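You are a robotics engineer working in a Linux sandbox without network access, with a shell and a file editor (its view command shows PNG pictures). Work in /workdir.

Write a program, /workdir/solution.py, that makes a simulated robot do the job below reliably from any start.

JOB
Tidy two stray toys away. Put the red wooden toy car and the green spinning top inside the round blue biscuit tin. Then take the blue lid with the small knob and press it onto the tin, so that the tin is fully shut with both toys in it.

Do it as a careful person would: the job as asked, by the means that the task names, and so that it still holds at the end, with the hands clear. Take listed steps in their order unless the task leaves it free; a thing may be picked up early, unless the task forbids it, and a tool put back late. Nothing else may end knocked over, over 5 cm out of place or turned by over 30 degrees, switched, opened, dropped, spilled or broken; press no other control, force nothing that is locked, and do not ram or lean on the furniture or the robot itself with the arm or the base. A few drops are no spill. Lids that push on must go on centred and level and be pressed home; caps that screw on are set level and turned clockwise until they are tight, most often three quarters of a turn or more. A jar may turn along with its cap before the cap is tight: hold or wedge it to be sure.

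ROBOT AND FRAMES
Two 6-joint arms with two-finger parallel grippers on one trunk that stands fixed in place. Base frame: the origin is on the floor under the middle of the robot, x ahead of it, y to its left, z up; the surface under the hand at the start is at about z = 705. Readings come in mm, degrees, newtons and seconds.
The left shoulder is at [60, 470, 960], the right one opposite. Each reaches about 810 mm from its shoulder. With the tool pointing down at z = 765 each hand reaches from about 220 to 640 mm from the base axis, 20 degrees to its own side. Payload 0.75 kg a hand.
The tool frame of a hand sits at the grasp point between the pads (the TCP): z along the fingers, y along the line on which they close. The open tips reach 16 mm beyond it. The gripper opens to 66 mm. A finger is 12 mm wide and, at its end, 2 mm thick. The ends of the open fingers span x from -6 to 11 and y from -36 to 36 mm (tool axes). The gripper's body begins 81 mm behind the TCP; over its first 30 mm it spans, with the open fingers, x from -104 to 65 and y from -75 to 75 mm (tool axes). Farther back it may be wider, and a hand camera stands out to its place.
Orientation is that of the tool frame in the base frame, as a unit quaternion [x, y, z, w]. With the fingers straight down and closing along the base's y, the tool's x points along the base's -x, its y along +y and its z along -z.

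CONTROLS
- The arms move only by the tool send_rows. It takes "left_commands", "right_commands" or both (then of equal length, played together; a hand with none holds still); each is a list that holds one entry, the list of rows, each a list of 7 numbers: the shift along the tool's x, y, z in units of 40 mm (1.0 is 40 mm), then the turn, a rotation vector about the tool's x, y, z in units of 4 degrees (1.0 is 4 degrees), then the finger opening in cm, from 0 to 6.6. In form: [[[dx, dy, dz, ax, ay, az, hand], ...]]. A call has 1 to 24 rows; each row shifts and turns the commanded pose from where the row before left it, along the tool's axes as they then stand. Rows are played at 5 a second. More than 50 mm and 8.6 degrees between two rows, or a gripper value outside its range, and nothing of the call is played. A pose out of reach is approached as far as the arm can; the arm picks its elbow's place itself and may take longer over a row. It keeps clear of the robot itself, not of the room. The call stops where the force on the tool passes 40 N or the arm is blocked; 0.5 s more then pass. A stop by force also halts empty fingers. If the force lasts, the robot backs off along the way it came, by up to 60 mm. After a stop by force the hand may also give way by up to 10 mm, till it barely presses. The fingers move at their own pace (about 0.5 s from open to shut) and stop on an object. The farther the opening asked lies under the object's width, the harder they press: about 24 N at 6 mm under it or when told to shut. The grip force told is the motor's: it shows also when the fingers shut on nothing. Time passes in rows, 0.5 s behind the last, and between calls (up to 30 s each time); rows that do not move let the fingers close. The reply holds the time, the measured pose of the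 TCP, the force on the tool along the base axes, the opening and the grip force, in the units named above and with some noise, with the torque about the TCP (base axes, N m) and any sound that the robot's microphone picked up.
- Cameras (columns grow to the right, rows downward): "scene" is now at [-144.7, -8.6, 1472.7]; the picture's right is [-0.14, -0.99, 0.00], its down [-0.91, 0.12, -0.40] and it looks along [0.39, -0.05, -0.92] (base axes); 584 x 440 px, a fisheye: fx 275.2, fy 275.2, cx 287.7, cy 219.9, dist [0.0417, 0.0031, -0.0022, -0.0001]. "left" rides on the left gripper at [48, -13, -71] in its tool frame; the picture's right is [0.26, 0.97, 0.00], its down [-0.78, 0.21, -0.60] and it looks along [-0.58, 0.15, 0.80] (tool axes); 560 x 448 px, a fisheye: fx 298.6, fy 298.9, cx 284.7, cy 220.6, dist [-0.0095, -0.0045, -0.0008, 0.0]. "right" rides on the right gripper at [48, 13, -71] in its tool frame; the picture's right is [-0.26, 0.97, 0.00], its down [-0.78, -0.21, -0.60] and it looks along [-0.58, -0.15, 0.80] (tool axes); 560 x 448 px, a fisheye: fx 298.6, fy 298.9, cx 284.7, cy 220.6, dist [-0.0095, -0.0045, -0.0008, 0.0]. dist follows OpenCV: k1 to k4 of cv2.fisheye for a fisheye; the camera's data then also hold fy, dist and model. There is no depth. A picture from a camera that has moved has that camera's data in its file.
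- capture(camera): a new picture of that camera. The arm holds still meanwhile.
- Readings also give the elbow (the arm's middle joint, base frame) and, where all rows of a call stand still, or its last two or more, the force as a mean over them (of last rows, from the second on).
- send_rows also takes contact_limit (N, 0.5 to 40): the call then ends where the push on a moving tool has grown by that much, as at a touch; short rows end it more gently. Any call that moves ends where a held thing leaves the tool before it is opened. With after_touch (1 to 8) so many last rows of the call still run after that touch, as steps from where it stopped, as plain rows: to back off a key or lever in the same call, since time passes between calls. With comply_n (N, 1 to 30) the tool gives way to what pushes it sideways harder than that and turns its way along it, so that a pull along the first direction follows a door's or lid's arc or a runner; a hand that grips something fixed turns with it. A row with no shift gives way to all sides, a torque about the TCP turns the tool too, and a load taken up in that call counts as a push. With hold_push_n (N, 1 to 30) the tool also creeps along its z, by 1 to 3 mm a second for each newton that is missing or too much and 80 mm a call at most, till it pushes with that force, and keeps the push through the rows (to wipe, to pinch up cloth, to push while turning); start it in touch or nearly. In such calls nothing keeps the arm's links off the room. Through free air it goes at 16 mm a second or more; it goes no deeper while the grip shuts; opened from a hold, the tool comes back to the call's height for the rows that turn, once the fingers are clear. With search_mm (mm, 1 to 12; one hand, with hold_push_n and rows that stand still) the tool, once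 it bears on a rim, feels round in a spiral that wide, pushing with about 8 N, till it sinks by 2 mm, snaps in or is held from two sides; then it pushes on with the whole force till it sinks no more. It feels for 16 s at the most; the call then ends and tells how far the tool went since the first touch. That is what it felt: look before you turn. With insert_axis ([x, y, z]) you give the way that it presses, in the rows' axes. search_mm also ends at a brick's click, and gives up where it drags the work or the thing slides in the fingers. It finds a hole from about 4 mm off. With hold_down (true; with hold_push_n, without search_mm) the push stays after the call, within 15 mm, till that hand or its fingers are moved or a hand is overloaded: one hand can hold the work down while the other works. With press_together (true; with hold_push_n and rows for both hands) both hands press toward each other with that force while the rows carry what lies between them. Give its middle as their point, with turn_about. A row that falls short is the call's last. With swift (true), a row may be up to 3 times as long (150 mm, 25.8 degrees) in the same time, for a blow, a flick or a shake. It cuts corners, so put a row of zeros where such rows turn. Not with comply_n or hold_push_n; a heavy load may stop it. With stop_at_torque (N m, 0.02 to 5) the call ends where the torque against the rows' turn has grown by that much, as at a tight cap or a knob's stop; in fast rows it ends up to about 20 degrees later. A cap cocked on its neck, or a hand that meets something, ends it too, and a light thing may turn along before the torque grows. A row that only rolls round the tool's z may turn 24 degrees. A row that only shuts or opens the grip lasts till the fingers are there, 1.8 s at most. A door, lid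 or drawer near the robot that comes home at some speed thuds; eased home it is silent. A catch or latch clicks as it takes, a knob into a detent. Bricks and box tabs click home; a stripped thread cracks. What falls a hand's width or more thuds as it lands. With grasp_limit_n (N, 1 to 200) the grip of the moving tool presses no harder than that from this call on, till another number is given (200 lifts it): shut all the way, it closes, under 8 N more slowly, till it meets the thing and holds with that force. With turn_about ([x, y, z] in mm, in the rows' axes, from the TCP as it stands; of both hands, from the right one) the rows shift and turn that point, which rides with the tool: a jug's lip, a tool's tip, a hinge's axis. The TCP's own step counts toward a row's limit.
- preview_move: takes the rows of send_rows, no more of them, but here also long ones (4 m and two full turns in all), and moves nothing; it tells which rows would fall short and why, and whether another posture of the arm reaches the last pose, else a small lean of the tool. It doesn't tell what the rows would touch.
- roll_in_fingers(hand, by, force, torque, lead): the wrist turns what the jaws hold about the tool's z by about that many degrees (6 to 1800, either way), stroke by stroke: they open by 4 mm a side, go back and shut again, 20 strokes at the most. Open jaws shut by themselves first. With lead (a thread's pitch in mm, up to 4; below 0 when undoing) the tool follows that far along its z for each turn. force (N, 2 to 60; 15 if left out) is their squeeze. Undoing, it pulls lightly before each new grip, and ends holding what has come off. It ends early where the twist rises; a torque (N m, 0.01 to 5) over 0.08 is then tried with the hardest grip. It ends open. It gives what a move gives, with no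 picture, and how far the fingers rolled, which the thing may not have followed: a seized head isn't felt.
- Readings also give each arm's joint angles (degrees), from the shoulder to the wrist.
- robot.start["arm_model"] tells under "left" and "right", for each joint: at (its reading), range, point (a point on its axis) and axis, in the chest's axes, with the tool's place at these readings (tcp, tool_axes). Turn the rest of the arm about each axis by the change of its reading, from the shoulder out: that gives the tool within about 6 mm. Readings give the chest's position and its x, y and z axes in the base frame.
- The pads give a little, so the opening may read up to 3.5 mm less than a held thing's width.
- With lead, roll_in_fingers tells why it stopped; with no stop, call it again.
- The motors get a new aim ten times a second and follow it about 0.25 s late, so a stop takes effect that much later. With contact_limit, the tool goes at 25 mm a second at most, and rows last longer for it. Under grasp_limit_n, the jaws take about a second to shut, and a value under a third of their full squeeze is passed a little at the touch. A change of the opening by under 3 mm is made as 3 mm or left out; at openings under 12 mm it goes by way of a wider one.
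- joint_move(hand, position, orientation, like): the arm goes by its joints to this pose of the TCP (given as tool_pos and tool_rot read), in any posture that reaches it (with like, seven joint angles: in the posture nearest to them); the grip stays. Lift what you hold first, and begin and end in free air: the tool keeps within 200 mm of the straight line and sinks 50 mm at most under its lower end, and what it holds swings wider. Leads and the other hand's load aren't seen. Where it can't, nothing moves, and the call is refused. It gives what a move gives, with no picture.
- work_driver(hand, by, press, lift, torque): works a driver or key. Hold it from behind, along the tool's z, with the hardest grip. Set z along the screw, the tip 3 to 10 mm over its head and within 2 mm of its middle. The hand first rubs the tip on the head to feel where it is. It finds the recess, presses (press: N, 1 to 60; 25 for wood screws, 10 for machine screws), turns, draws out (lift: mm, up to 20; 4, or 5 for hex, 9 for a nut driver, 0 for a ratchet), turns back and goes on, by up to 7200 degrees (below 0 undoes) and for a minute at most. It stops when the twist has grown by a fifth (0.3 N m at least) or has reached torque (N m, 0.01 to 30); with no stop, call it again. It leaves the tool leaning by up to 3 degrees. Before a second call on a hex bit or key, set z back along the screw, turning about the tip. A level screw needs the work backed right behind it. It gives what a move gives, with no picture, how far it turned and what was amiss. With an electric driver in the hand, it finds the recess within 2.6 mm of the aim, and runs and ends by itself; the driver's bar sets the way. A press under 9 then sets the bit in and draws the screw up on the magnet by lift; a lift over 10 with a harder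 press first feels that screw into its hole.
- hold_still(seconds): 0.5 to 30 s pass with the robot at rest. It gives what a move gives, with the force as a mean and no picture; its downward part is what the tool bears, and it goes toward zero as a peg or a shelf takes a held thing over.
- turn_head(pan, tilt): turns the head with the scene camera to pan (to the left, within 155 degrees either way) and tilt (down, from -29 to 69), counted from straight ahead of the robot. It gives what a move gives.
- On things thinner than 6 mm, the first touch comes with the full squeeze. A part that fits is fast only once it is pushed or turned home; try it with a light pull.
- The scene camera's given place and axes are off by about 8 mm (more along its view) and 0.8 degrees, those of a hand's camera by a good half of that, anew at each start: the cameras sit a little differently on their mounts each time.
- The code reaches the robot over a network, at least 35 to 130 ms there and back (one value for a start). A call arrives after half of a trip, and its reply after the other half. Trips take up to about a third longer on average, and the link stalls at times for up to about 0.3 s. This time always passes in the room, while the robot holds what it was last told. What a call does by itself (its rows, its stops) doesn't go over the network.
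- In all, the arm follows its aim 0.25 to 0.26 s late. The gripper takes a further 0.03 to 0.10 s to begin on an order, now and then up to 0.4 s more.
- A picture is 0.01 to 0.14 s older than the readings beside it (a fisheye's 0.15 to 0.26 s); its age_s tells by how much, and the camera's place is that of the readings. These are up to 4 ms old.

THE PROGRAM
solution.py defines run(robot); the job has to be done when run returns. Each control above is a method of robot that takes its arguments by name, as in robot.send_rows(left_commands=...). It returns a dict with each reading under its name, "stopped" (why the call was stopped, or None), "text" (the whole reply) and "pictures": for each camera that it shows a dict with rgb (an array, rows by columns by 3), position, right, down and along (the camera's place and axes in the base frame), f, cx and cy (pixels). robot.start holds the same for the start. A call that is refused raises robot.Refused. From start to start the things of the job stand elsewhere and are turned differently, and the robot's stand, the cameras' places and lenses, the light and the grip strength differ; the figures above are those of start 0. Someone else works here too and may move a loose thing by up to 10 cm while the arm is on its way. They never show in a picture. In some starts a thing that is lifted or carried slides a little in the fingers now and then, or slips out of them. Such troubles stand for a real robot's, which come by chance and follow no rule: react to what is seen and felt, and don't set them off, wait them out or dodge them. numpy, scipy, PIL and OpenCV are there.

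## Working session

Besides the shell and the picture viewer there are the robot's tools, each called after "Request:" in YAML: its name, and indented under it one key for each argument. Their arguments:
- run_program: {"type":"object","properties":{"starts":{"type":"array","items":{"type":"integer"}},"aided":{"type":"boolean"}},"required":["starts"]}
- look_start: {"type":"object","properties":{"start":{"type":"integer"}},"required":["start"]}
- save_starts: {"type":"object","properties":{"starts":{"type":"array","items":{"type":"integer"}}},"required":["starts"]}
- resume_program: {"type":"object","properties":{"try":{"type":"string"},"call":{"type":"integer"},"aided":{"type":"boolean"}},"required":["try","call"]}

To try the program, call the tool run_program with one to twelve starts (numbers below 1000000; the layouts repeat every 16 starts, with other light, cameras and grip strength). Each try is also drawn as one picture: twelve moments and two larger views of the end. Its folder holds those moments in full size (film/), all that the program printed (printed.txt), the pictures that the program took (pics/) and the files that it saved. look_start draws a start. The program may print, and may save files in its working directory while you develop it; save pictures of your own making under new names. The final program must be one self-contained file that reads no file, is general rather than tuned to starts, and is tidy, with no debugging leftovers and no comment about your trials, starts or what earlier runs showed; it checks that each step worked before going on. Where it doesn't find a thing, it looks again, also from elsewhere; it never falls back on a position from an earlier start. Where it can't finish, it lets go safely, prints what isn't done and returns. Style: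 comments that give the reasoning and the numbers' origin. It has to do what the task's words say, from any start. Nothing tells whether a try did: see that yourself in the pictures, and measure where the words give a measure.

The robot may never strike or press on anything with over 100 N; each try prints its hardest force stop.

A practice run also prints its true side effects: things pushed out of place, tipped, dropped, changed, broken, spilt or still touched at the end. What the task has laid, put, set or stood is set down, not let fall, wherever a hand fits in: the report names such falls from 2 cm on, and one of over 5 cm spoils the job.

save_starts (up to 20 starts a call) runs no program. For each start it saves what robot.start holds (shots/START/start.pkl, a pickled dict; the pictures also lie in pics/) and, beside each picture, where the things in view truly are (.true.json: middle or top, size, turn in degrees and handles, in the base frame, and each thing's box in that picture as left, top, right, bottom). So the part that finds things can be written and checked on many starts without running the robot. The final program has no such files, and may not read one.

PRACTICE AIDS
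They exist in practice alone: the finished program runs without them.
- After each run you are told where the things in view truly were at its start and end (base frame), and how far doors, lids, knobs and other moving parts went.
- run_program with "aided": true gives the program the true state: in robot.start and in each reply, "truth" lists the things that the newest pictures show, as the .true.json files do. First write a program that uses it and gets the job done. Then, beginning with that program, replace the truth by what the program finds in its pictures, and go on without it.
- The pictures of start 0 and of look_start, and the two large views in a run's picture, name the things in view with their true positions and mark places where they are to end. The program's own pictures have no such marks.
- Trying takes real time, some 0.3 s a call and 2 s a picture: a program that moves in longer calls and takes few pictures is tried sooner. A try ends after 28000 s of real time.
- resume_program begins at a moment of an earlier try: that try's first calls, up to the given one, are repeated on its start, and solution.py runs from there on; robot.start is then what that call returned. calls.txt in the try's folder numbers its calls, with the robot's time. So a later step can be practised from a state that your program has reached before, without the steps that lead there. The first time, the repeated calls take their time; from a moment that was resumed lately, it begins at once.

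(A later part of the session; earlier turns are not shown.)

Request:
run_program:
  starts: [1012,1013,1014,1015,1016,1017,1018,1019,1020,1021,1022,1023]

```text
start 1012: the program ran to its end; ended at 263 s after 162 calls; force stops 0; side effects: none; picture: runs/027_start1012/film.png
truly, at the start (base frame, mm): toy car middle [474.0, 109.0, 736.0], turned -56.0 degrees; biscuit tin middle [382.0, -113.0, 747.0], turned 6.0 degrees; spinning top middle [585.0, -30.0, 728.0], turned 92.0 degrees; rear wheels of the red toy car middle [454.0, 139.0, 721.0], turned to -0.0 degrees (shut 0.0, open 360.0); lid middle [450.0, -350.0, 722.0], turned -90.0 degrees; front wheels of the red toy car middle [494.0, 79.0, 721.0], turned to -0.0 degrees (shut 0.0, open 360.0)
truly, at the end (base frame, mm): toy car middle [352.0, -122.0, 740.0], turned -72.0 degrees; biscuit tin middle [383.0, -112.0, 747.0], turned 6.0 degrees; rear wheels of the blue toy car middle [410.0, -588.0, 721.0], turned to 0.0 degrees (shut 0.0, open 360.0); toy car middle [410.0, -624.0, 736.0], turned -90.0 degrees; front wheels of the blue toy car middle [410.0, -660.0, 721.0], turned to 0.0 degrees (shut 0.0, open 360.0); lid middle [382.0, -112.0, 794.0], turned -58.0 degrees; glockenspiel mallet middle [562.0, -520.0, 713.0], turned -90.0 degrees; middle birch drawer middle [431.0, -328.0, 591.0], slid to 0.0 (shut 0.0, open 304.0); rear wheels of the red toy car middle [340.0, -87.0, 725.0], turned to -18.2 degrees (shut 0.0, open 360.0); top grey drawer middle [424.0, 536.0, 567.0], slid to 0.0 (shut 0.0, open 296.0)
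truly, parts that move: rear wheels of the red toy car turns from 0 (shut) to 360 (open) degrees: -0 at the start, -18.3 to 1.2 on the way, -18.2 at the end; front wheels of the red toy car turns from 0 (shut) to 360 (open) degrees: -0 at the start, -3.2 to 0.3 on the way, -0.1 at the end; rear wheels of the blue toy car turns from 0 (shut) to 360 (open) degrees: 0 at the start, 0 to 0 on the way, 0 at the end; front wheels of the blue toy car turns from 0 (shut) to 360 (open) degrees: 0 at the start, 0 to 0 on the way, 0 at the end; middle birch drawer slides from 0 (shut) to 304 (open) mm: 0 at the start, 0 to 0 on the way, 0 at the end; shape sorter lid turns from 0 (shut) to 115 (open) degrees: -0 at the start, -0 to -0 on the way, -0 at the end; left birch drawer slides from 0 (shut) to 304 (open) mm: 0 at the start, 0 to 0 on the way, 0 at the end; top grey drawer slides from 0 (shut) to 296 (open) mm: 0 at the start, 0 to 0 on the way, 0 at the end

start 1013: the program ran to its end; ended at 317 s after 193 calls; force stops 0; side effects: none; picture: runs/027_start1013/film.png
truly, at the start (base frame, mm): toy car middle [425.0, 210.0, 736.0], turned -6.0 degrees; biscuit tin middle [335.0, -109.0, 747.0], turned -178.0 degrees; spinning top middle [539.0, -31.0, 728.0], turned 1.0 degrees; lid middle [400.0, -350.0, 722.0], turned -90.0 degrees; blue cylinder block middle [608.0, -243.0, 724.0], turned -73.0 degrees; green hexagon block middle [608.0, -349.0, 724.0], turned -39.0 degrees; rear wheels of the red toy car middle [389.0, 214.0, 721.0], turned to -0.0 degrees (shut 0.0, open 360.0); yellow triangle block middle [635.0, -293.0, 724.0], turned -56.0 degrees; red cube block middle [630.0, -190.0, 721.0], turned -90.0 degrees; blue stacking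 ring middle [585.0, -120.0, 714.0], turned -90.0 degrees; front wheels of the red toy car middle [461.0, 206.0, 721.0], turned to -0.0 degrees (shut 0.0, open 360.0); shape sorter lid middle [763.0, -265.0, 794.0], turned to -0.0 degrees (shut 0.0, open 115.0); glockenspiel mallet middle [512.0, -520.0, 713.0], turned -90.0 degrees
truly, at the end (base frame, mm): toy car middle [302.0, -116.0, 740.0], turned -74.0 degrees; biscuit tin middle [333.0, -111.0, 747.0], turned -178.0 degrees; rear wheels of the blue toy car middle [360.0, -588.0, 721.0], turned to 0.0 degrees (shut 0.0, open 360.0); toy car middle [360.0, -624.0, 736.0], turned -90.0 degrees; front wheels of the blue toy car middle [360.0, -660.0, 721.0], turned to 0.0 degrees (shut 0.0, open 360.0); glockenspiel mallet middle [512.0, -520.0, 713.0], turned -90.0 degrees; lid middle [333.0, -110.0, 794.0], turned -57.0 degrees; green hexagon block middle [608.0, -349.0, 724.0], turned -39.0 degrees; toy glockenspiel middle [600.0, -520.0, 718.0], turned -90.0 degrees; middle birch drawer middle [381.0, -328.0, 591.0], slid to 0.0 (shut 0.0, open 304.0); yellow triangle block middle [635.0, -293.0, 724.0], turned -56.0 degrees; rear wheels of the red toy car middle [292.0, -81.0, 725.0], turned to -304.5 degrees (shut 0.0, open 360.0); blue cylinder block middle [608.0, -243.0, 724.0], turned -73.0 degrees
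truly, parts that move: rear wheels of the red toy car turns from 0 (shut) to 360 (open) degrees: -0 at the start, -305.2 to -0 on the way, -304.5 at the end; front wheels of the red toy car turns from 0 (shut) to 360 (open) degrees: -0 at the start, -293.3 to -0 on the way, -292.1 at the end; shape sorter lid turns from 0 (shut) to 115 (open) degrees: -0 at the start, -0 to -0 on the way, -0 at the end; top grey drawer slides from 0 (shut) to 296 (open) mm: 0 at the start, 0 to 0 on the way, 0 at the end; rear wheels of the blue toy car turns from 0 (shut) to 360 (open) degrees: 0 at the start, 0 to 0 on the way, 0 at the end; front wheels of the blue toy car turns from 0 (shut) to 360 (open) degrees: 0 at the start, 0 to 0 on the way, 0 at the end; middle birch drawer slides from 0 (shut) to 304 (open) mm: 0 at the start, 0 to 0 on the way, 0 at the end; left birch drawer slides from 0 (shut) to 304 (open) mm: 0 at the start, 0 to 0 on the way, 0 at the end
Trying again: the red car is not where it was.

start 1014: the program ran to its end; ended at 249 s after 158 calls; force stops 0; side effects: none; picture: runs/027_start1014/film.png
truly, at the start (base frame, mm): toy car middle [345.0, 43.0, 736.0], turned -33.0 degrees; biscuit tin middle [330.0, -130.0, 747.0], turned -90.0 degrees; spinning top middle [500.0, -80.0, 728.0], turned -74.0 degrees; rear wheels of the red toy car middle [315.0, 63.0, 721.0], turned to -0.0 degrees (shut 0.0, open 360.0); front wheels of the red toy car middle [375.0, 23.0, 721.0], turned to -0.0 degrees (shut 0.0, open 360.0); lid middle [400.0, -350.0, 722.0], turned -90.0 degrees; green hexagon block middle [608.0, -349.0, 724.0], turned -39.0 degrees; glockenspiel mallet middle [512.0, -520.0, 713.0], turned -90.0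 degrees; rear wheels of the blue toy car middle [360.0, -588.0, 721.0], turned to 0.0 degrees (shut 0.0, open 360.0); toy car middle [360.0, -624.0, 736.0], turned -90.0 degrees; toy glockenspiel middle [600.0, -520.0, 718.0], turned -90.0 degrees; yellow triangle block middle [635.0, -293.0, 724.0], turned -56.0 degrees; blue cylinder block middle [608.0, -243.0, 724.0], turned -73.0 degrees; blue stacking ring middle [585.0, -120.0, 714.0], turned -90.0 degrees; front wheels of the blue toy car middle [360.0, -660.0, 721.0], turned to 0.0 degrees (shut 0.0, open 360.0); green stacking ring middle [665.0, -65.0, 714.0], turned -90.0 degrees
truly, at the end (base frame, mm): toy car middle [361.0, -127.0, 740.0], turned 87.0 degrees; biscuit tin middle [330.0, -130.0, 747.0], turned -90.0 degrees; spinning top middle [279.0, -131.0, 732.0], turned 179.0 degrees; rear wheels of the blue toy car middle [360.0, -588.0, 721.0], turned to 0.0 degrees (shut 0.0, open 360.0); toy car middle [360.0, -624.0, 736.0], turned -90.0 degrees; lid middle [330.0, -130.0, 793.0], turned -57.0 degrees; front wheels of the blue toy car middle [360.0, -660.0, 721.0], turned to 0.0 degrees (shut 0.0, open 360.0); glockenspiel mallet middle [512.0, -520.0, 713.0], turned -90.0 degrees; green hexagon block middle [608.0, -349.0, 724.0], turned -39.0 degrees; toy glockenspiel middle [600.0, -520.0, 718.0], turned -90.0 degrees; middle birch drawer middle [381.0, -328.0, 591.0], slid to 0.0 (shut 0.0, open 304.0); front wheels of the red toy car middle [363.0, -91.0, 725.0], turned to 0.6 degrees (shut 0.0, open 360.0); yellow triangle block middle [635.0, -293.0, 724.0], turned -56.0 degrees; blue cylinder block middle [608.0, -243.0, 724.0], turned -73.0 degrees
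truly, parts that move: rear wheels of the red toy car turns from 0 (shut) to 360 (open) degrees: -0 at the start, -0.2 to 3.1 on the way, 2.9 at the end; front wheels of the red toy car turns from 0 (shut) to 360 (open) degrees: -0 at the start, -0.2 to 0.8 on the way, 0.6 at the end; rear wheels of the blue toy car turns from 0 (shut) to 360 (open) degrees: 0 at the start, 0 to 0 on the way, 0 at the end; front wheels of the blue toy car turns from 0 (shut) to 360 (open) degrees: 0 at the start, 0 to 0 on the way, 0 at the end; shape sorter lid turns from 0 (shut) to 115 (open) degrees: -0 at the start, -0 to -0 on the way, -0 at the end; middle birch drawer slides from 0 (shut) to 304 (open) mm: 0 at the start, 0 to 0 on the way, 0 at the end; top grey drawer slides from 0 (shut) to 296 (open) mm: 0 at the start, 0 to 0 on the way, 0 at the end; left birch drawer slides from 0 (shut) to 304 (open) mm: 0 at the start, 0 to 0 on the way, 0 at the end

start 1015: the program ran to its end; ended at 241 s after 148 calls; force stops 0; side effects: none; picture: runs/027_start1015/film.png
truly, at the start (base frame, mm): toy car middle [345.0, 195.0, 736.0], turned 136.0 degrees; biscuit tin middle [315.0, -78.0, 747.0], turned -1.0 degrees; spinning top middle [468.0, 24.0, 728.0], turned -98.0 degrees; rear wheels of the red toy car middle [371.0, 170.0, 721.0], turned to 0.0 degrees (shut 0.0, open 360.0); front wheels of the red toy car middle [319.0, 220.0, 721.0], turned to 0.0 degrees (shut 0.0, open 360.0); blue stacking ring middle [585.0, -70.0, 714.0], turned -90.0 degrees; lid middle [400.0, -300.0, 722.0], turned -90.0 degrees; left birch drawer middle [381.0, 144.0, 591.0], slid to 0.0 (shut 0.0, open 304.0); green stacking ring middle [665.0, -15.0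, 714.0], turned -90.0 degrees; red cube block middle [630.0, -140.0, 721.0], turned -90.0 degrees
truly, at the end (base frame, mm): toy car middle [312.0, -56.0, 740.0], turned -175.0 degrees; biscuit tin middle [316.0, -77.0, 747.0], turned -1.0 degrees; rear wheels of the blue toy car middle [360.0, -538.0, 721.0], turned to 0.0 degrees (shut 0.0, open 360.0); toy car middle [360.0, -574.0, 736.0], turned -90.0 degrees; front wheels of the blue toy car middle [360.0, -610.0, 721.0], turned to 0.0 degrees (shut 0.0, open 360.0); glockenspiel mallet middle [512.0, -470.0, 713.0], turned -90.0 degrees; toy glockenspiel middle [600.0, -470.0, 718.0], turned -90.0 degrees; lid middle [316.0, -78.0, 794.0], turned -58.0 degrees; green hexagon block middle [608.0, -299.0, 724.0], turned -39.0 degrees; sponge middle [535.0, -685.0, 721.0]; middle birch drawer middle [381.0, -278.0, 591.0], slid to 0.0 (shut 0.0, open 304.0)
truly, parts that move: rear wheels of the red toy car turns from 0 (shut) to 360 (open) degrees: 0 at the start, -3.2 to 7.7 on the way, 7.7 at the end; front wheels of the red toy car turns from 0 (shut) to 360 (open) degrees: 0 at the start, -3 to 22.2 on the way, 22.2 at the end; left birch drawer slides from 0 (shut) to 304 (open) mm: 0 at the start, 0 to 0 on the way, 0 at the end; rear wheels of the blue toy car turns from 0 (shut) to 360 (open) degrees: 0 at the start, 0 to 0 on the way, 0 at the end; front wheels of the blue toy car turns from 0 (shut) to 360 (open) degrees: 0 at the start, 0 to 0 on the way, 0 at the end; middle birch drawer slides from 0 (shut) to 304 (open) mm: 0 at the start, 0 to 0 on the way, 0 at the end; shape sorter lid turns from 0 (shut) to 115 (open) degrees: -0 at the start, -0 to -0 on the way, -0 at the end

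start 1016: the program ran to its end; ended at 286 s after 174 calls; force stops 0; side effects: none; picture: runs/027_start1016/film.png
truly, at the start (base frame, mm): toy car middle [362.0, 228.0, 736.0], turned -120.0 degrees; biscuit tin middle [381.0, -5.0, 747.0], turned 91.0 degrees; spinning top middle [524.0, 37.0, 728.0], turned -98.0 degrees; front wheels of the red toy car middle [344.0, 197.0, 721.0], turned to 0.0 degrees (shut 0.0, open 360.0); rear wheels of the red toy car middle [380.0, 259.0, 721.0], turned to 0.0 degrees (shut 0.0, open 360.0); lid middle [450.0, -250.0, 722.0], turned -90.0 degrees; left birch drawer middle [431.0, 194.0, 591.0], slid to 0.0 (shut 0.0, open 304.0); blue stacking ring middle [635.0, -20.0, 714.0], turned -90.0 degrees; blue cylinder block middle [658.0, -143.0, 724.0], turned -73.0 degrees
truly, at the end (base frame, mm): toy car middle [350.0, -4.0, 740.0], turned -100.0 degrees; biscuit tin middle [381.0, -5.0, 747.0], turned 91.0 degrees; toy car middle [410.0, -524.0, 736.0], turned -90.0 degrees; rear wheels of the blue toy car middle [410.0, -488.0, 721.0], turned to 0.0 degrees (shut 0.0, open 360.0); front wheels of the blue toy car middle [410.0, -560.0, 721.0], turned to 0.0 degrees (shut 0.0, open 360.0); glockenspiel mallet middle [562.0, -420.0, 713.0], turned -90.0 degrees; sponge middle [585.0, -635.0, 721.0]; toy glockenspiel middle [650.0, -420.0, 718.0], turned -90.0 degrees
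truly, parts that move: front wheels of the red toy car turns from 0 (shut) to 360 (open) degrees: 0 at the start, -286.7 to 0 on the way, -286.7 at the end; rear wheels of the red toy car turns from 0 (shut) to 360 (open) degrees: 0 at the start, -286.6 to 0 on the way, -286.6 at the end; left birch drawer slides from 0 (shut) to 304 (open) mm: 0 at the start, 0 to 0 on the way, 0 at the end; rear wheels of the blue toy car turns from 0 (shut) to 360 (open) degrees: 0 at the start, 0 to 0 on the way, 0 at the end; front wheels of the blue toy car turns from 0 (shut) to 360 (open) degrees: 0 at the start, 0 to 0 on the way, 0 at the end; middle birch drawer slides from 0 (shut) to 304 (open) mm: 0 at the start, 0 to 0 on the way, 0 at the end; top grey drawer slides from 0 (shut) to 296 (open) mm: 0 at the start, 0 to 0 on the way, 0 at the end; shape sorter lid turns from 0 (shut) to 115 (open) degrees: -0 at the start, -0 to -0 on the way, -0 at the end
Trying again: the red car is not where it was.

start 1017: the program ran to its end; ended at 275 s after 170 calls; force stops 0; side effects: none; picture: runs/027_start1017/film.png
truly, at the start (base frame, mm): toy car middle [366.0, 210.0, 736.0], turned -159.0 degrees; biscuit tin middle [375.0, -11.0, 747.0], turned 167.0 degrees; spinning top middle [553.0, 56.0, 728.0], turned 174.0 degrees; front wheels of the red toy car middle [332.0, 197.0, 721.0], turned to 0.0 degrees (shut 0.0, open 360.0); rear wheels of the red toy car middle [400.0, 223.0, 721.0], turned to 0.0 degrees (shut 0.0, open 360.0); lid middle [450.0, -250.0, 722.0], turned -90.0 degrees; left birch drawer middle [431.0, 194.0, 591.0], slid to 0.0 (shut 0.0, open 304.0)
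truly, at the end (base frame, mm): toy car middle [373.0, 17.0, 740.0], turned 168.0 degrees; biscuit tin middle [375.0, -11.0, 747.0], turned 167.0 degrees; toy car middle [410.0, -524.0, 736.0], turned -90.0 degrees; rear wheels of the blue toy car middle [410.0, -488.0, 721.0], turned to 0.0 degrees (shut 0.0, open 360.0); front wheels of the blue toy car middle [410.0, -560.0, 721.0], turned to 0.0 degrees (shut 0.0, open 360.0); glockenspiel mallet middle [562.0, -420.0, 713.0], turned -90.0 degrees; toy glockenspiel middle [650.0, -420.0, 718.0], turned -90.0 degrees; sponge middle [585.0, -635.0, 721.0]
truly, parts that move: front wheels of the red toy car turns from 0 (shut) to 360 (open) degrees: 0 at the start, -2.7 to 0.2 on the way, -2.7 at the end; rear wheels of the red toy car turns from 0 (shut) to 360 (open) degrees: 0 at the start, -2.7 to 2 on the way, -2.7 at the end; left birch drawer slides from 0 (shut) to 304 (open) mm: 0 at the start, 0 to 0 on the way, 0 at the end; rear wheels of the blue toy car turns from 0 (shut) to 360 (open) degrees: 0 at the start, 0 to 0 on the way, 0 at the end; front wheels of the blue toy car turns from 0 (shut) to 360 (open) degrees: 0 at the start, 0 to 0 on the way, 0 at the end; middle birch drawer slides from 0 (shut) to 304 (open) mm: 0 at the start, 0 to 0 on the way, 0 at the end; shape sorter lid turns from 0 (shut) to 115 (open) degrees: -0 at the start, -0 to -0 on the way, -0 at the end

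start 1018: the program ran to its end; ended at 263 s after 160 calls; force stops 0; side effects: none; picture: runs/027_start1018/film.png
truly, at the start (base frame, mm): toy car middle [367.0, 306.0, 736.0], turned -143.0 degrees; biscuit tin middle [330.0, -30.0, 747.0], turned -90.0 degrees; spinning top middle [553.0, 72.0, 728.0], turned 95.0 degrees; lid middle [400.0, -250.0, 722.0], turned -90.0 degrees; front wheels of the red toy car middle [338.0, 284.0, 721.0], turned to 0.0 degrees (shut 0.0, open 360.0); rear wheels of the red toy car middle [396.0, 328.0, 721.0], turned to 0.0 degrees (shut 0.0, open 360.0); blue cylinder block middle [608.0, -143.0, 724.0], turned -73.0 degrees; blue stacking ring middle [585.0, -20.0, 714.0], turned -90.0 degrees; red cube block middle [630.0, -90.0, 721.0], turned -90.0 degrees; green hexagon block middle [608.0, -249.0, 724.0], turned -39.0 degrees; yellow triangle block middle [635.0, -193.0, 724.0], turned -56.0 degrees
truly, at the end (base frame, mm): toy car middle [305.0, -25.0, 740.0], turned 72.0 degrees; biscuit tin middle [331.0, -30.0, 747.0], turned -90.0 degrees; toy car middle [360.0, -524.0, 736.0], turned -90.0 degrees; rear wheels of the blue toy car middle [360.0, -488.0, 721.0], turned to 0.0 degrees (shut 0.0, open 360.0); front wheels of the blue toy car middle [360.0, -560.0, 721.0], turned to 0.0 degrees (shut 0.0, open 360.0); glockenspiel mallet middle [512.0, -420.0, 713.0], turned -90.0 degrees; toy glockenspiel middle [600.0, -420.0, 718.0], turned -90.0 degrees; sponge middle [535.0, -635.0, 721.0]; green hexagon block middle [608.0, -249.0, 724.0], turned -39.0 degrees
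truly, parts that move: front wheels of the red toy car turns from 0 (shut) to 360 (open) degrees: 0 at the start, 0 to 0.2 on the way, 0.1 at the end; rear wheels of the red toy car turns from 0 (shut) to 360 (open) degrees: 0 at the start, 0 to 0.7 on the way, 0.6 at the end; rear wheels of the blue toy car turns from 0 (shut) to 360 (open) degrees: 0 at the start, 0 to 0 on the way, 0 at the end; front wheels of the blue toy car turns from 0 (shut) to 360 (open) degrees: 0 at the start, 0 to 0 on the way, 0 at the end; middle birch drawer slides from 0 (shut) to 304 (open) mm: 0 at the start, 0 to 0 on the way, 0 at the end; shape sorter lid turns from 0 (shut) to 115 (open) degrees: -0 at the start, -0 to -0 on the way, -0 at the end; left birch drawer slides from 0 (shut) to 304 (open) mm: 0 at the start, 0 to 0 on the way, 0 at the end; top grey drawer slides from 0 (shut) to 296 (open) mm: 0 at the start, 0 to 0 on the way, 0 at the end

start 1019: the program ran to its end; ended at 254 s after 157 calls; force stops 0; side effects: none; picture: runs/027_start1019/film.png
truly, at the start (base frame, mm): toy car middle [465.0, 205.0, 736.0], turned -112.0 degrees; biscuit tin middle [294.0, -106.0, 747.0], turned 2.0 degrees; spinning top middle [485.0, -31.0, 728.0], turned -42.0 degrees; front wheels of the red toy car middle [452.0, 171.0, 721.0], turned to -0.0 degrees (shut 0.0, open 360.0); rear wheels of the red toy car middle [478.0, 239.0, 721.0], turned to -0.0 degrees (shut 0.0, open 360.0); lid middle [400.0, -350.0, 722.0], turned -90.0 degrees; blue stacking ring middle [585.0, -120.0, 714.0], turned -90.0 degrees; green stacking ring middle [665.0, -65.0, 714.0], turned -90.0 degrees; green hexagon block middle [608.0, -349.0, 724.0], turned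 -39.0 degrees; blue cylinder block middle [608.0, -243.0, 724.0], turned -73.0 degrees
truly, at the end (base frame, mm): toy car middle [266.0, -105.0, 740.0], turned 87.0 degrees; biscuit tin middle [293.0, -107.0, 747.0], turned 2.0 degrees; rear wheels of the blue toy car middle [360.0, -588.0, 721.0], turned to 0.0 degrees (shut 0.0, open 360.0); toy car middle [360.0, -624.0, 736.0], turned -90.0 degrees; front wheels of the blue toy car middle [360.0, -660.0, 721.0], turned to 0.0 degrees (shut 0.0, open 360.0); glockenspiel mallet middle [512.0, -520.0, 713.0], turned -90.0 degrees; lid middle [293.0, -107.0, 793.0], turned -52.0 degrees; toy glockenspiel middle [600.0, -520.0, 718.0], turned -90.0 degrees; green hexagon block middle [608.0, -349.0, 724.0], turned -39.0 degrees; middle birch drawer middle [381.0, -328.0, 591.0], slid to 0.0 (shut 0.0, open 304.0); yellow triangle block middle [635.0, -293.0, 724.0], turned -56.0 degrees; blue cylinder block middle [608.0, -243.0, 724.0], turned -73.0 degrees
truly, parts that move: front wheels of the red toy car turns from 0 (shut) to 360 (open) degrees: -0 at the start, -0.4 to 9.4 on the way, 8.5 at the end; rear wheels of the red toy car turns from 0 (shut) to 360 (open) degrees: -0 at the start, -17.4 to -0 on the way, -15.8 at the end; rear wheels of the blue toy car turns from 0 (shut) to 360 (open) degrees: 0 at the start, 0 to 0 on the way, 0 at the end; front wheels of the blue toy car turns from 0 (shut) to 360 (open) degrees: 0 at the start, 0 to 0 on the way, 0 at the end; middle birch drawer slides from 0 (shut) to 304 (open) mm: 0 at the start, 0 to 0 on the way, 0 at the end; top grey drawer slides from 0 (shut) to 296 (open) mm: 0 at the start, 0 to 0 on the way, 0 at the end; left birch drawer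 slides from 0 (shut) to 304 (open) mm: 0 at the start, 0 to 0 on the way, 0 at the end; shape sorter lid turns from 0 (shut) to 115 (open) degrees: -0 at the start, -0 to -0 on the way, -0 at the end

start 1020: the program ran to its end; ended at 266 s after 166 calls; force stops 0; side effects: none; picture: runs/027_start1020/film.png
truly, at the start (base frame, mm): toy car middle [340.0, 177.0, 736.0], turned -87.0 degrees; biscuit tin middle [324.0, -66.0, 747.0], turned 83.0 degrees; spinning top middle [520.0, 42.0, 728.0], turned 41.0 degrees; front wheels of the red toy car middle [342.0, 141.0, 721.0], turned to 0.0 degrees (shut 0.0, open 360.0); rear wheels of the red toy car middle [338.0, 213.0, 721.0], turned to 0.0 degrees (shut 0.0, open 360.0); lid middle [400.0, -300.0, 722.0], turned -90.0 degrees; left birch drawer middle [381.0, 144.0, 591.0], slid to 0.0 (shut 0.0, open 304.0); blue stacking ring middle [585.0, -70.0, 714.0], turned -90.0 degrees; blue cylinder block middle [608.0, -193.0, 724.0], turned -73.0 degrees
truly, at the end (base frame, mm): toy car middle [307.0, -32.0, 740.0], turned -155.0 degrees; biscuit tin middle [324.0, -66.0, 747.0], turned 83.0 degrees; rear wheels of the blue toy car middle [360.0, -538.0, 721.0], turned to 0.0 degrees (shut 0.0, open 360.0); toy car middle [360.0, -574.0, 736.0], turned -90.0 degrees; front wheels of the blue toy car middle [360.0, -610.0, 721.0], turned to 0.0 degrees (shut 0.0, open 360.0); glockenspiel mallet middle [512.0, -470.0, 713.0], turned -90.0 degrees; toy glockenspiel middle [600.0, -470.0, 718.0], turned -90.0 degrees; lid middle [325.0, -66.0, 794.0], turned -60.0 degrees; green hexagon block middle [608.0, -299.0, 724.0], turned -39.0 degrees; middle birch drawer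 middle [381.0, -278.0, 591.0], slid to 0.0 (shut 0.0, open 304.0); sponge middle [535.0, -685.0, 721.0]
truly, parts that move: front wheels of the red toy car turns from 0 (shut) to 360 (open) degrees: 0 at the start, -6.5 to 0.2 on the way, -6.3 at the end; rear wheels of the red toy car turns from 0 (shut) to 360 (open) degrees: 0 at the start, -11.1 to 0.4 on the way, -11.1 at the end; left birch drawer slides from 0 (shut) to 304 (open) mm: 0 at the start, 0 to 0 on the way, 0 at the end; rear wheels of the blue toy car turns from 0 (shut) to 360 (open) degrees: 0 at the start, 0 to 0 on the way, 0 at the end; front wheels of the blue toy car turns from 0 (shut) to 360 (open) degrees: 0 at the start, 0 to 0 on the way, 0 at the end; middle birch drawer slides from 0 (shut) to 304 (open) mm: 0 at the start, 0 to 0 on the way, 0 at the end; shape sorter lid turns from 0 (shut) to 115 (open) degrees: -0 at the start, -0 to -0 on the way, -0 at the end

start 1021: the program ran to its end; ended at 245 s after 146 calls; force stops 0; side effects: none; picture: runs/027_start1021/film.png
truly, at the start (base frame, mm): toy car middle [357.0, 145.0, 736.0], turned 16.0 degrees; biscuit tin middle [330.0, -80.0, 747.0], turned -90.0 degrees; spinning top middle [510.0, 3.0, 728.0], turned 3.0 degrees; rear wheels of the red toy car middle [322.0, 135.0, 721.0], turned to -0.0 degrees (shut 0.0, open 360.0); front wheels of the red toy car middle [392.0, 155.0, 721.0], turned to -0.0 degrees (shut 0.0, open 360.0); lid middle [400.0, -300.0, 722.0], turned -90.0 degrees; blue stacking ring middle [585.0, -70.0, 714.0], turned -90.0 degrees; green hexagon block middle [608.0, -299.0, 724.0], turned -39.0 degrees; rear wheels of the blue toy car middle [360.0,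 -538.0, 721.0], turned to 0.0 degrees (shut 0.0, open 360.0); blue cylinder block middle [608.0, -193.0, 724.0], turned -73.0 degrees; green stacking ring middle [665.0, -15.0, 714.0], turned -90.0 degrees; yellow triangle block middle [635.0, -243.0, 724.0], turned -56.0 degrees
truly, at the end (base frame, mm): toy car middle [309.0, -59.0, 740.0], turned -128.0 degrees; biscuit tin middle [331.0, -80.0, 747.0], turned -90.0 degrees; rear wheels of the blue toy car middle [360.0, -538.0, 721.0], turned to 0.0 degrees (shut 0.0, open 360.0); toy car middle [360.0, -574.0, 736.0], turned -90.0 degrees; front wheels of the blue toy car middle [360.0, -610.0, 721.0], turned to 0.0 degrees (shut 0.0, open 360.0); glockenspiel mallet middle [512.0, -470.0, 713.0], turned -90.0 degrees; toy glockenspiel middle [600.0, -470.0, 718.0], turned -90.0 degrees; lid middle [331.0, -80.0, 794.0], turned -60.0 degrees; green hexagon block middle [608.0, -299.0, 724.0], turned -39.0 degrees; sponge middle [535.0, -685.0, 721.0]; middle birch drawer middle [381.0, -278.0, 591.0], slid to 0.0 (shut 0.0, open 304.0); front wheels of the red toy car middle [287.0, -88.0, 725.0], turned to -1.6 degrees (shut 0.0, open 360.0)
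truly, parts that move: rear wheels of the red toy car turns from 0 (shut) to 360 (open) degrees: -0 at the start, -11 to 3.6 on the way, -10.8 at the end; front wheels of the red toy car turns from 0 (shut) to 360 (open) degrees: -0 at the start, -1.8 to 1.3 on the way, -1.6 at the end; rear wheels of the blue toy car turns from 0 (shut) to 360 (open) degrees: 0 at the start, 0 to 0 on the way, 0 at the end; front wheels of the blue toy car turns from 0 (shut) to 360 (open) degrees: 0 at the start, 0 to 0 on the way, 0 at the end; middle birch drawer slides from 0 (shut) to 304 (open) mm: 0 at the start, 0 to 0 on the way, 0 at the end; shape sorter lid turns from 0 (shut) to 115 (open) degrees: -0 at the start, -0 to -0 on the way, -0 at the end; left birch drawer slides from 0 (shut) to 304 (open) mm: 0 at the start, 0 to 0 on the way, 0 at the end

start 1022: the program ran to its end; ended at 284 s after 172 calls; force stops 0; side effects: none; picture: runs/027_start1022/film.png
truly, at the start (base frame, mm): toy car middle [343.0, 103.0, 736.0], turned 127.0 degrees; biscuit tin middle [330.0, -80.0, 747.0], turned -90.0 degrees; spinning top middle [518.0, 11.0, 728.0], turned 2.0 degrees; rear wheels of the red toy car middle [365.0, 74.0, 721.0], turned to 0.0 degrees (shut 0.0, open 360.0); front wheels of the red toy car middle [321.0, 132.0, 721.0], turned to 0.0 degrees (shut 0.0, open 360.0); lid middle [400.0, -300.0, 722.0], turned -90.0 degrees; blue stacking ring middle [585.0, -70.0, 714.0], turned -90.0 degrees; left birch drawer middle [381.0, 144.0, 591.0], slid to 0.0 (shut 0.0, open 304.0)
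truly, at the end (base frame, mm): toy car middle [318.0, -58.0, 740.0], turned -162.0 degrees; biscuit tin middle [330.0, -80.0, 747.0], turned -90.0 degrees; rear wheels of the blue toy car middle [360.0, -538.0, 721.0], turned to 0.0 degrees (shut 0.0, open 360.0); toy car middle [360.0, -574.0, 736.0], turned -90.0 degrees; front wheels of the blue toy car middle [360.0, -610.0, 721.0], turned to 0.0 degrees (shut 0.0, open 360.0); glockenspiel mallet middle [512.0, -470.0, 713.0], turned -90.0 degrees; toy glockenspiel middle [600.0, -470.0, 718.0], turned -90.0 degrees; lid middle [331.0, -80.0, 794.0], turned -61.0 degrees; green hexagon block middle [608.0, -299.0, 724.0], turned -39.0 degrees; sponge middle [535.0, -685.0, 721.0]; middle birch drawer middle [381.0, -278.0, 591.0], slid to 0.0 (shut 0.0, open 304.0)
truly, parts that move: rear wheels of the red toy car turns from 0 (shut) to 360 (open) degrees: 0 at the start, -0.1 to 7.5 on the way, 4.1 at the end; front wheels of the red toy car turns from 0 (shut) to 360 (open) degrees: 0 at the start, 0 to 3.9 on the way, 3.9 at the end; left birch drawer slides from 0 (shut) to 304 (open) mm: 0 at the start, 0 to 0 on the way, 0 at the end; rear wheels of the blue toy car turns from 0 (shut) to 360 (open) degrees: 0 at the start, 0 to 0 on the way, 0 at the end; front wheels of the blue toy car turns from 0 (shut) to 360 (open) degrees: 0 at the start, 0 to 0 on the way, 0 at the end; middle birch drawer slides from 0 (shut) to 304 (open) mm: 0 at the start, 0 to 0 on the way, 0 at the end; shape sorter lid turns from 0 (shut) to 115 (open) degrees: -0 at the start, -0 to -0 on the way, -0 at the end

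start 1023: the program ran to its end; ended at 249 s after 156 calls; force stops 0; side effects: none; picture: runs/027_start1023/film.png
truly, at the start (base frame, mm): toy car middle [317.0, 154.0, 736.0], turned 147.0 degrees; biscuit tin middle [327.0, -69.0, 747.0], turned 84.0 degrees; spinning top middle [501.0, -60.0, 728.0], turned -158.0 degrees; lid middle [400.0, -300.0, 722.0], turned -90.0 degrees; rear wheels of the red toy car middle [347.0, 134.0, 721.0], turned to 0.0 degrees (shut 0.0, open 360.0); front wheels of the red toy car middle [287.0, 174.0, 721.0], turned to 0.0 degrees (shut 0.0, open 360.0); blue cylinder block middle [608.0, -193.0, 724.0], turned -73.0 degrees; green hexagon block middle [608.0, -299.0, 724.0], turned -39.0 degrees; yellow triangle block middle [635.0, -243.0, 724.0], turned -56.0 degrees; blue stacking ring middle [585.0, -70.0, 714.0], turned -90.0 degrees; red cube block middle [630.0, -140.0, 721.0], turned -90.0 degrees; middle birch drawer middle [381.0, -278.0, 591.0], slid to 0.0 (shut 0.0, open 304.0); rear wheels of the blue toy car middle [360.0, -538.0, 721.0], turned to 0.0 degrees (shut 0.0, open 360.0); glockenspiel mallet middle [512.0, -470.0, 713.0], turned -90.0 degrees; toy car middle [360.0, -574.0, 736.0], turned -90.0 degrees
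truly, at the end (base frame, mm): toy car middle [308.0, -58.0, 740.0], turned -143.0 degrees; biscuit tin middle [327.0, -71.0, 747.0], turned 84.0 degrees; rear wheels of the blue toy car middle [360.0, -538.0, 721.0], turned to 0.0 degrees (shut 0.0, open 360.0); toy car middle [360.0, -574.0, 736.0], turned -90.0 degrees; front wheels of the blue toy car middle [360.0, -610.0, 721.0], turned to 0.0 degrees (shut 0.0, open 360.0); glockenspiel mallet middle [512.0, -470.0, 713.0], turned -90.0 degrees; toy glockenspiel middle [600.0, -470.0, 718.0], turned -90.0 degrees; lid middle [327.0, -71.0, 794.0], turned -61.0 degrees; green hexagon block middle [608.0, -299.0, 724.0], turned -39.0 degrees; sponge middle [535.0, -685.0, 721.0]; middle birch drawer middle [381.0, -278.0, 591.0], slid to 0.0 (shut 0.0, open 304.0); front wheels of the red toy car middle [279.0, -80.0, 725.0], turned to 5.8 degrees (shut 0.0, open 360.0)
truly, parts that move: rear wheels of the red toy car turns from 0 (shut) to 360 (open) degrees: 0 at the start, -7.1 to 1.2 on the way, -6.1 at the end; front wheels of the red toy car turns from 0 (shut) to 360 (open) degrees: 0 at the start, -1.7 to 5.8 on the way, 5.8 at the end; middle birch drawer slides from 0 (shut) to 304 (open) mm: 0 at the start, 0 to 0 on the way, 0 at the end; rear wheels of the blue toy car turns from 0 (shut) to 360 (open) degrees: 0 at the start, 0 to 0 on the way, 0 at the end; front wheels of the blue toy car turns from 0 (shut) to 360 (open) degrees: 0 at the start, 0 to 0 on the way, 0 at the end; left birch drawer slides from 0 (shut) to 304 (open) mm: 0 at the start, 0 to 0 on the way, 0 at the end; shape sorter lid turns from 0 (shut) to 115 (open) degrees: -0 at the start, -0 to -0 on the way, -0 at the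 end
```

```bash
cd /workdir
python3 dev/verify.py 027 && python3 - <<'E'
from PIL import Image
a=Image.open('/tmp/v.png'); im=Image.new('RGB',(1600,1920))
for k in range(12):
    for j,c in enumerate((0,3)):
        im.paste(a.crop((400*c,320*k,400*c+400,320*k+320)),(800*(k%2)+400*j,320*(k//2)))
im=im.resize((1200,1440),Image.LANCZOS); im.save('/tmp/v1.png')
im=Image.new('RGB',(1200,540))
for k,s in enumerate((1016,1017,1018)):
    im.paste(Image.open(f'/workdir/runs/027_start{s}/film.png').crop((200,765,600,825)).resize((1200,180),Image.LANCZOS),(0,180*k))
im.save('/tmp/s.png')
E
for d in runs/02[67]_start*; do echo -n "$(basename $d) $(python3 - <<E
import re
L=[l.split()[-1] for l in open('$d/calls.txt')]
import glob
P=sorted(glob.glob('$d/pics/*.png')); s=P[-1].split('_')[-1]; n=0
for p in P[::-1]:
    if p.endswith(s): n+=1
    else: break
print('reseats',n-2)
E
); "; done
```

```text
026_start1000 reseats 2; 026_start1001 reseats 2; 026_start1002 reseats 0; 026_start1003 reseats 0; 026_start1004 reseats 1; 026_start1005 reseats 0; 026_start1006 reseats 0; 026_start1007 reseats 1; 026_start1008 reseats 0; 026_start1009 reseats 0; 026_start1010 reseats 1; 026_start1011 reseats 0; 027_start1012 reseats 0; 027_start1013 reseats 1; 027_start1014 reseats 0; 027_start1015 reseats 0; 027_start1016 reseats 0; 027_start1017 reseats 1; 027_start1018 reseats 0; 027_start1019 reseats 1; 027_start1020 reseats 2; 027_start1021 reseats 0; 027_start1022 reseats 0; 027_start1023 reseats 1; 
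```

View /tmp/v1.png

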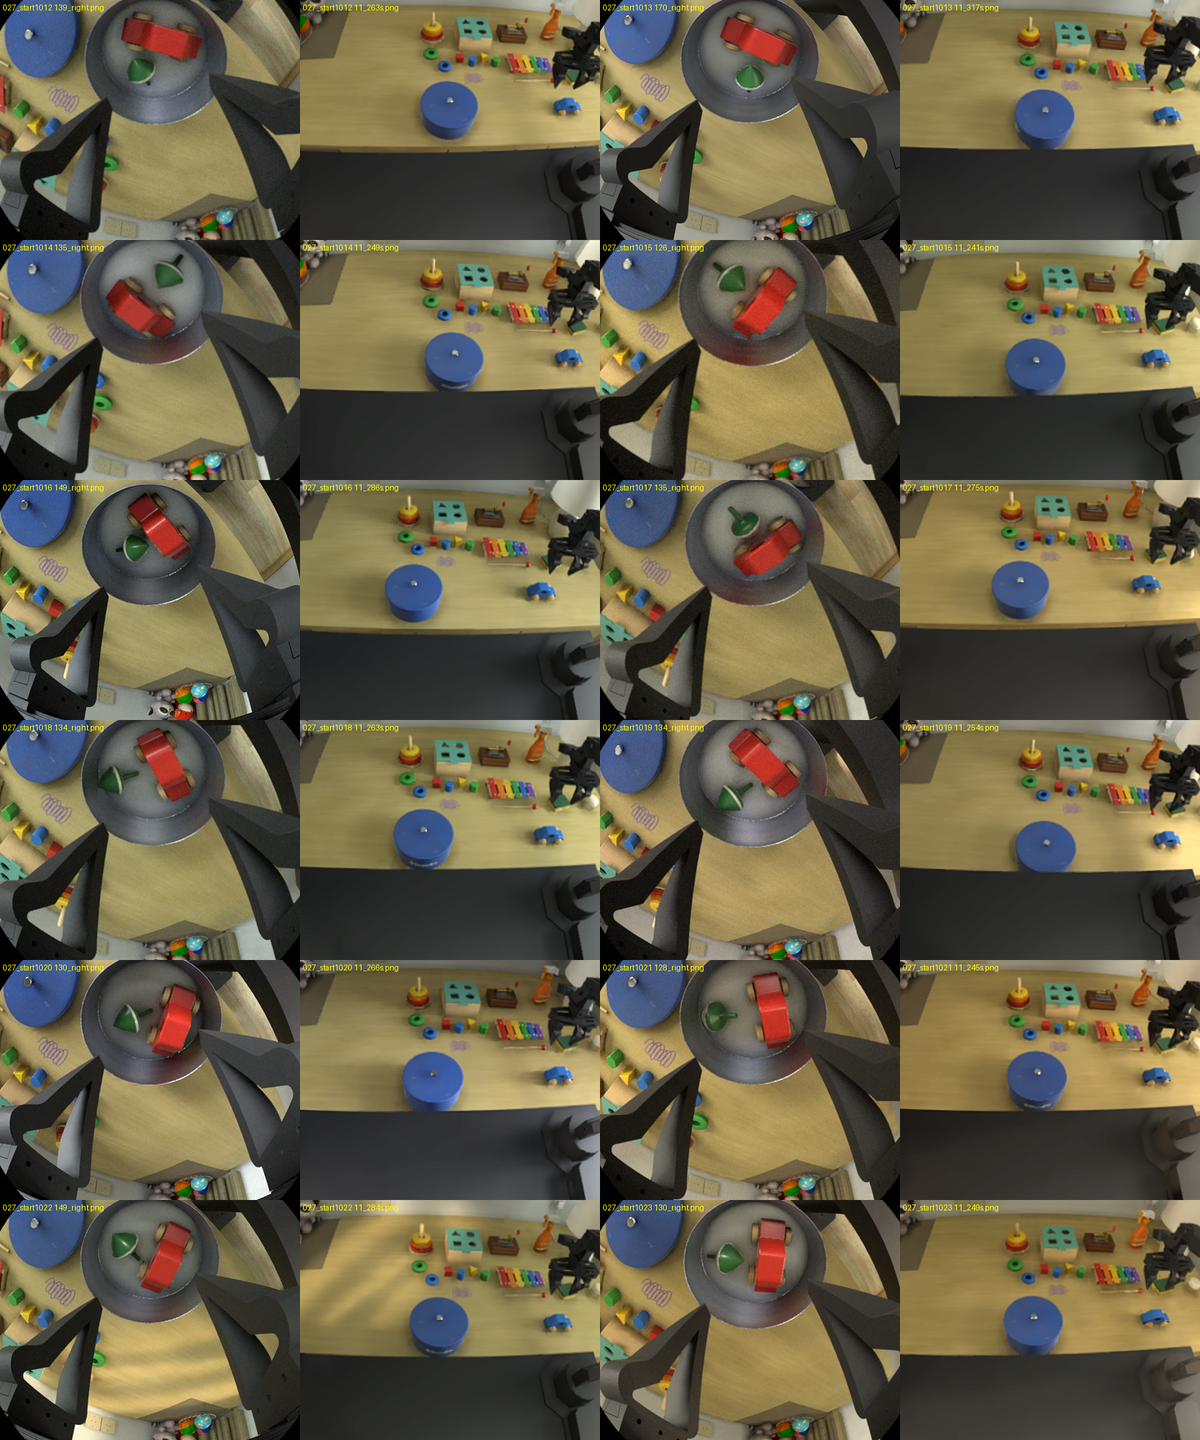

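View /tmp/s.png

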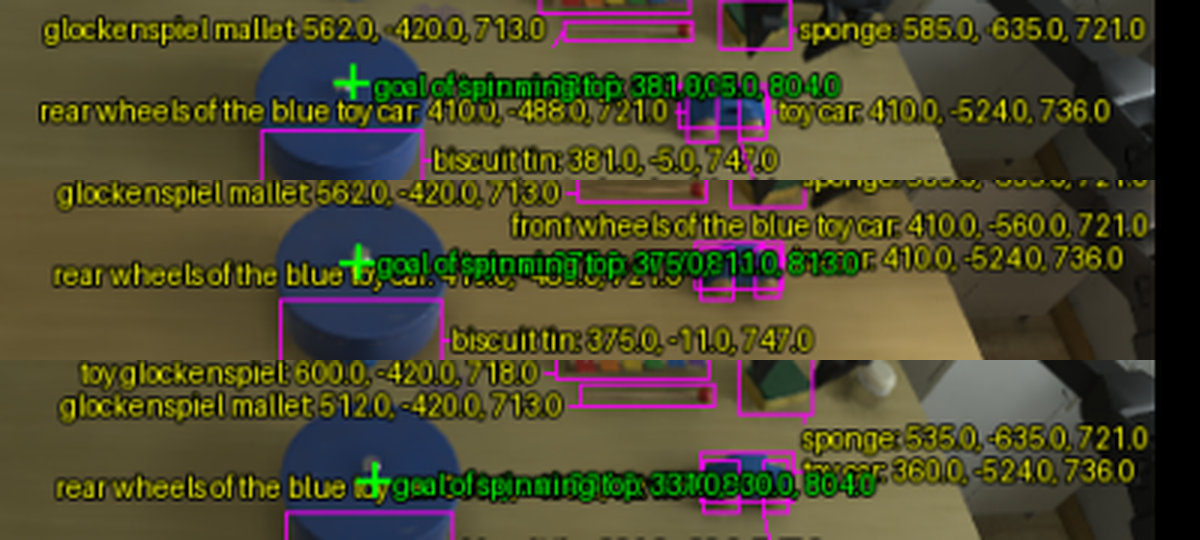

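```bash
cd /workdir && cmp solution.py dev/final_candidate_1.py && echo same && ls runs | tail -30 && ls runs/027_start1016 && tail -8 runs/027_start1016/calls.txt && tail -8 runs/027_start1018/calls.txt && cat runs/027_start1016/printed.txt | tail -20
```

```text
same
022_start146
022_start147
022_start148
023_start141
024_start141
025_start141
026_start1000
026_start1001
026_start1002
026_start1003
026_start1004
026_start1005
026_start1006
026_start1007
026_start1008
026_start1009
026_start1010
026_start1011
027_start1012
027_start1013
027_start1014
027_start1015
027_start1016
027_start1017
027_start1018
027_start1019
027_start1020
027_start1021
027_start1022
027_start1023
calls.txt
film
film.png
pics
printed.txt
solution.py
167 273.9 s send_rows
168 275.0 s send_rows
169 276.5 s send_rows
170 276.6 s capture
171 279.8 s send_rows
172 280.6 s joint_move
173 284.7 s send_rows
174 285.6 s joint_move
153 252.1 s send_rows
154 253.1 s send_rows
155 254.3 s send_rows
156 254.4 s capture
157 257.6 s send_rows
158 258.5 s joint_move
159 262.3 s send_rows
160 263.1 s joint_move
Trying again: the red car is not where it was.
```

```bash
cd /workdir && cp solution.py dev/final_keep.py && cat > solution.py <<'EOF'
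def run(robot):
    def show(tag, r):
        for t in r.get("truth", []) or []:
            print(tag, t)
    show("start", robot.start)
    for cam in ("scene", "left", "right"):
        show(cam, robot.capture(camera=cam))
    for pan, tilt in ((0, 60), (25, 60), (-25, 60)):
        robot.turn_head(pan=pan, tilt=tilt)
        show("head%d" % pan, robot.capture(camera="scene"))
EOF
tail -3 runs/027_start1017/calls.txt; for s in 1000 1001 1002; do tail -6 runs/026_start$s/calls.txt; done
```

```text
168 270.3 s joint_move
169 274.1 s send_rows
170 275.0 s joint_move
186 286.8 s send_rows
187 286.8 s capture
188 289.8 s send_rows
189 290.6 s joint_move
190 294.4 s send_rows
191 295.1 s joint_move
157 249.8 s send_rows
158 249.8 s capture
159 252.9 s send_rows
160 253.6 s joint_move
161 257.4 s send_rows
162 258.2 s joint_move
152 232.1 s send_rows
153 232.2 s capture
154 235.4 s send_rows
155 236.2 s joint_move
156 239.9 s send_rows
157 240.7 s joint_move
```

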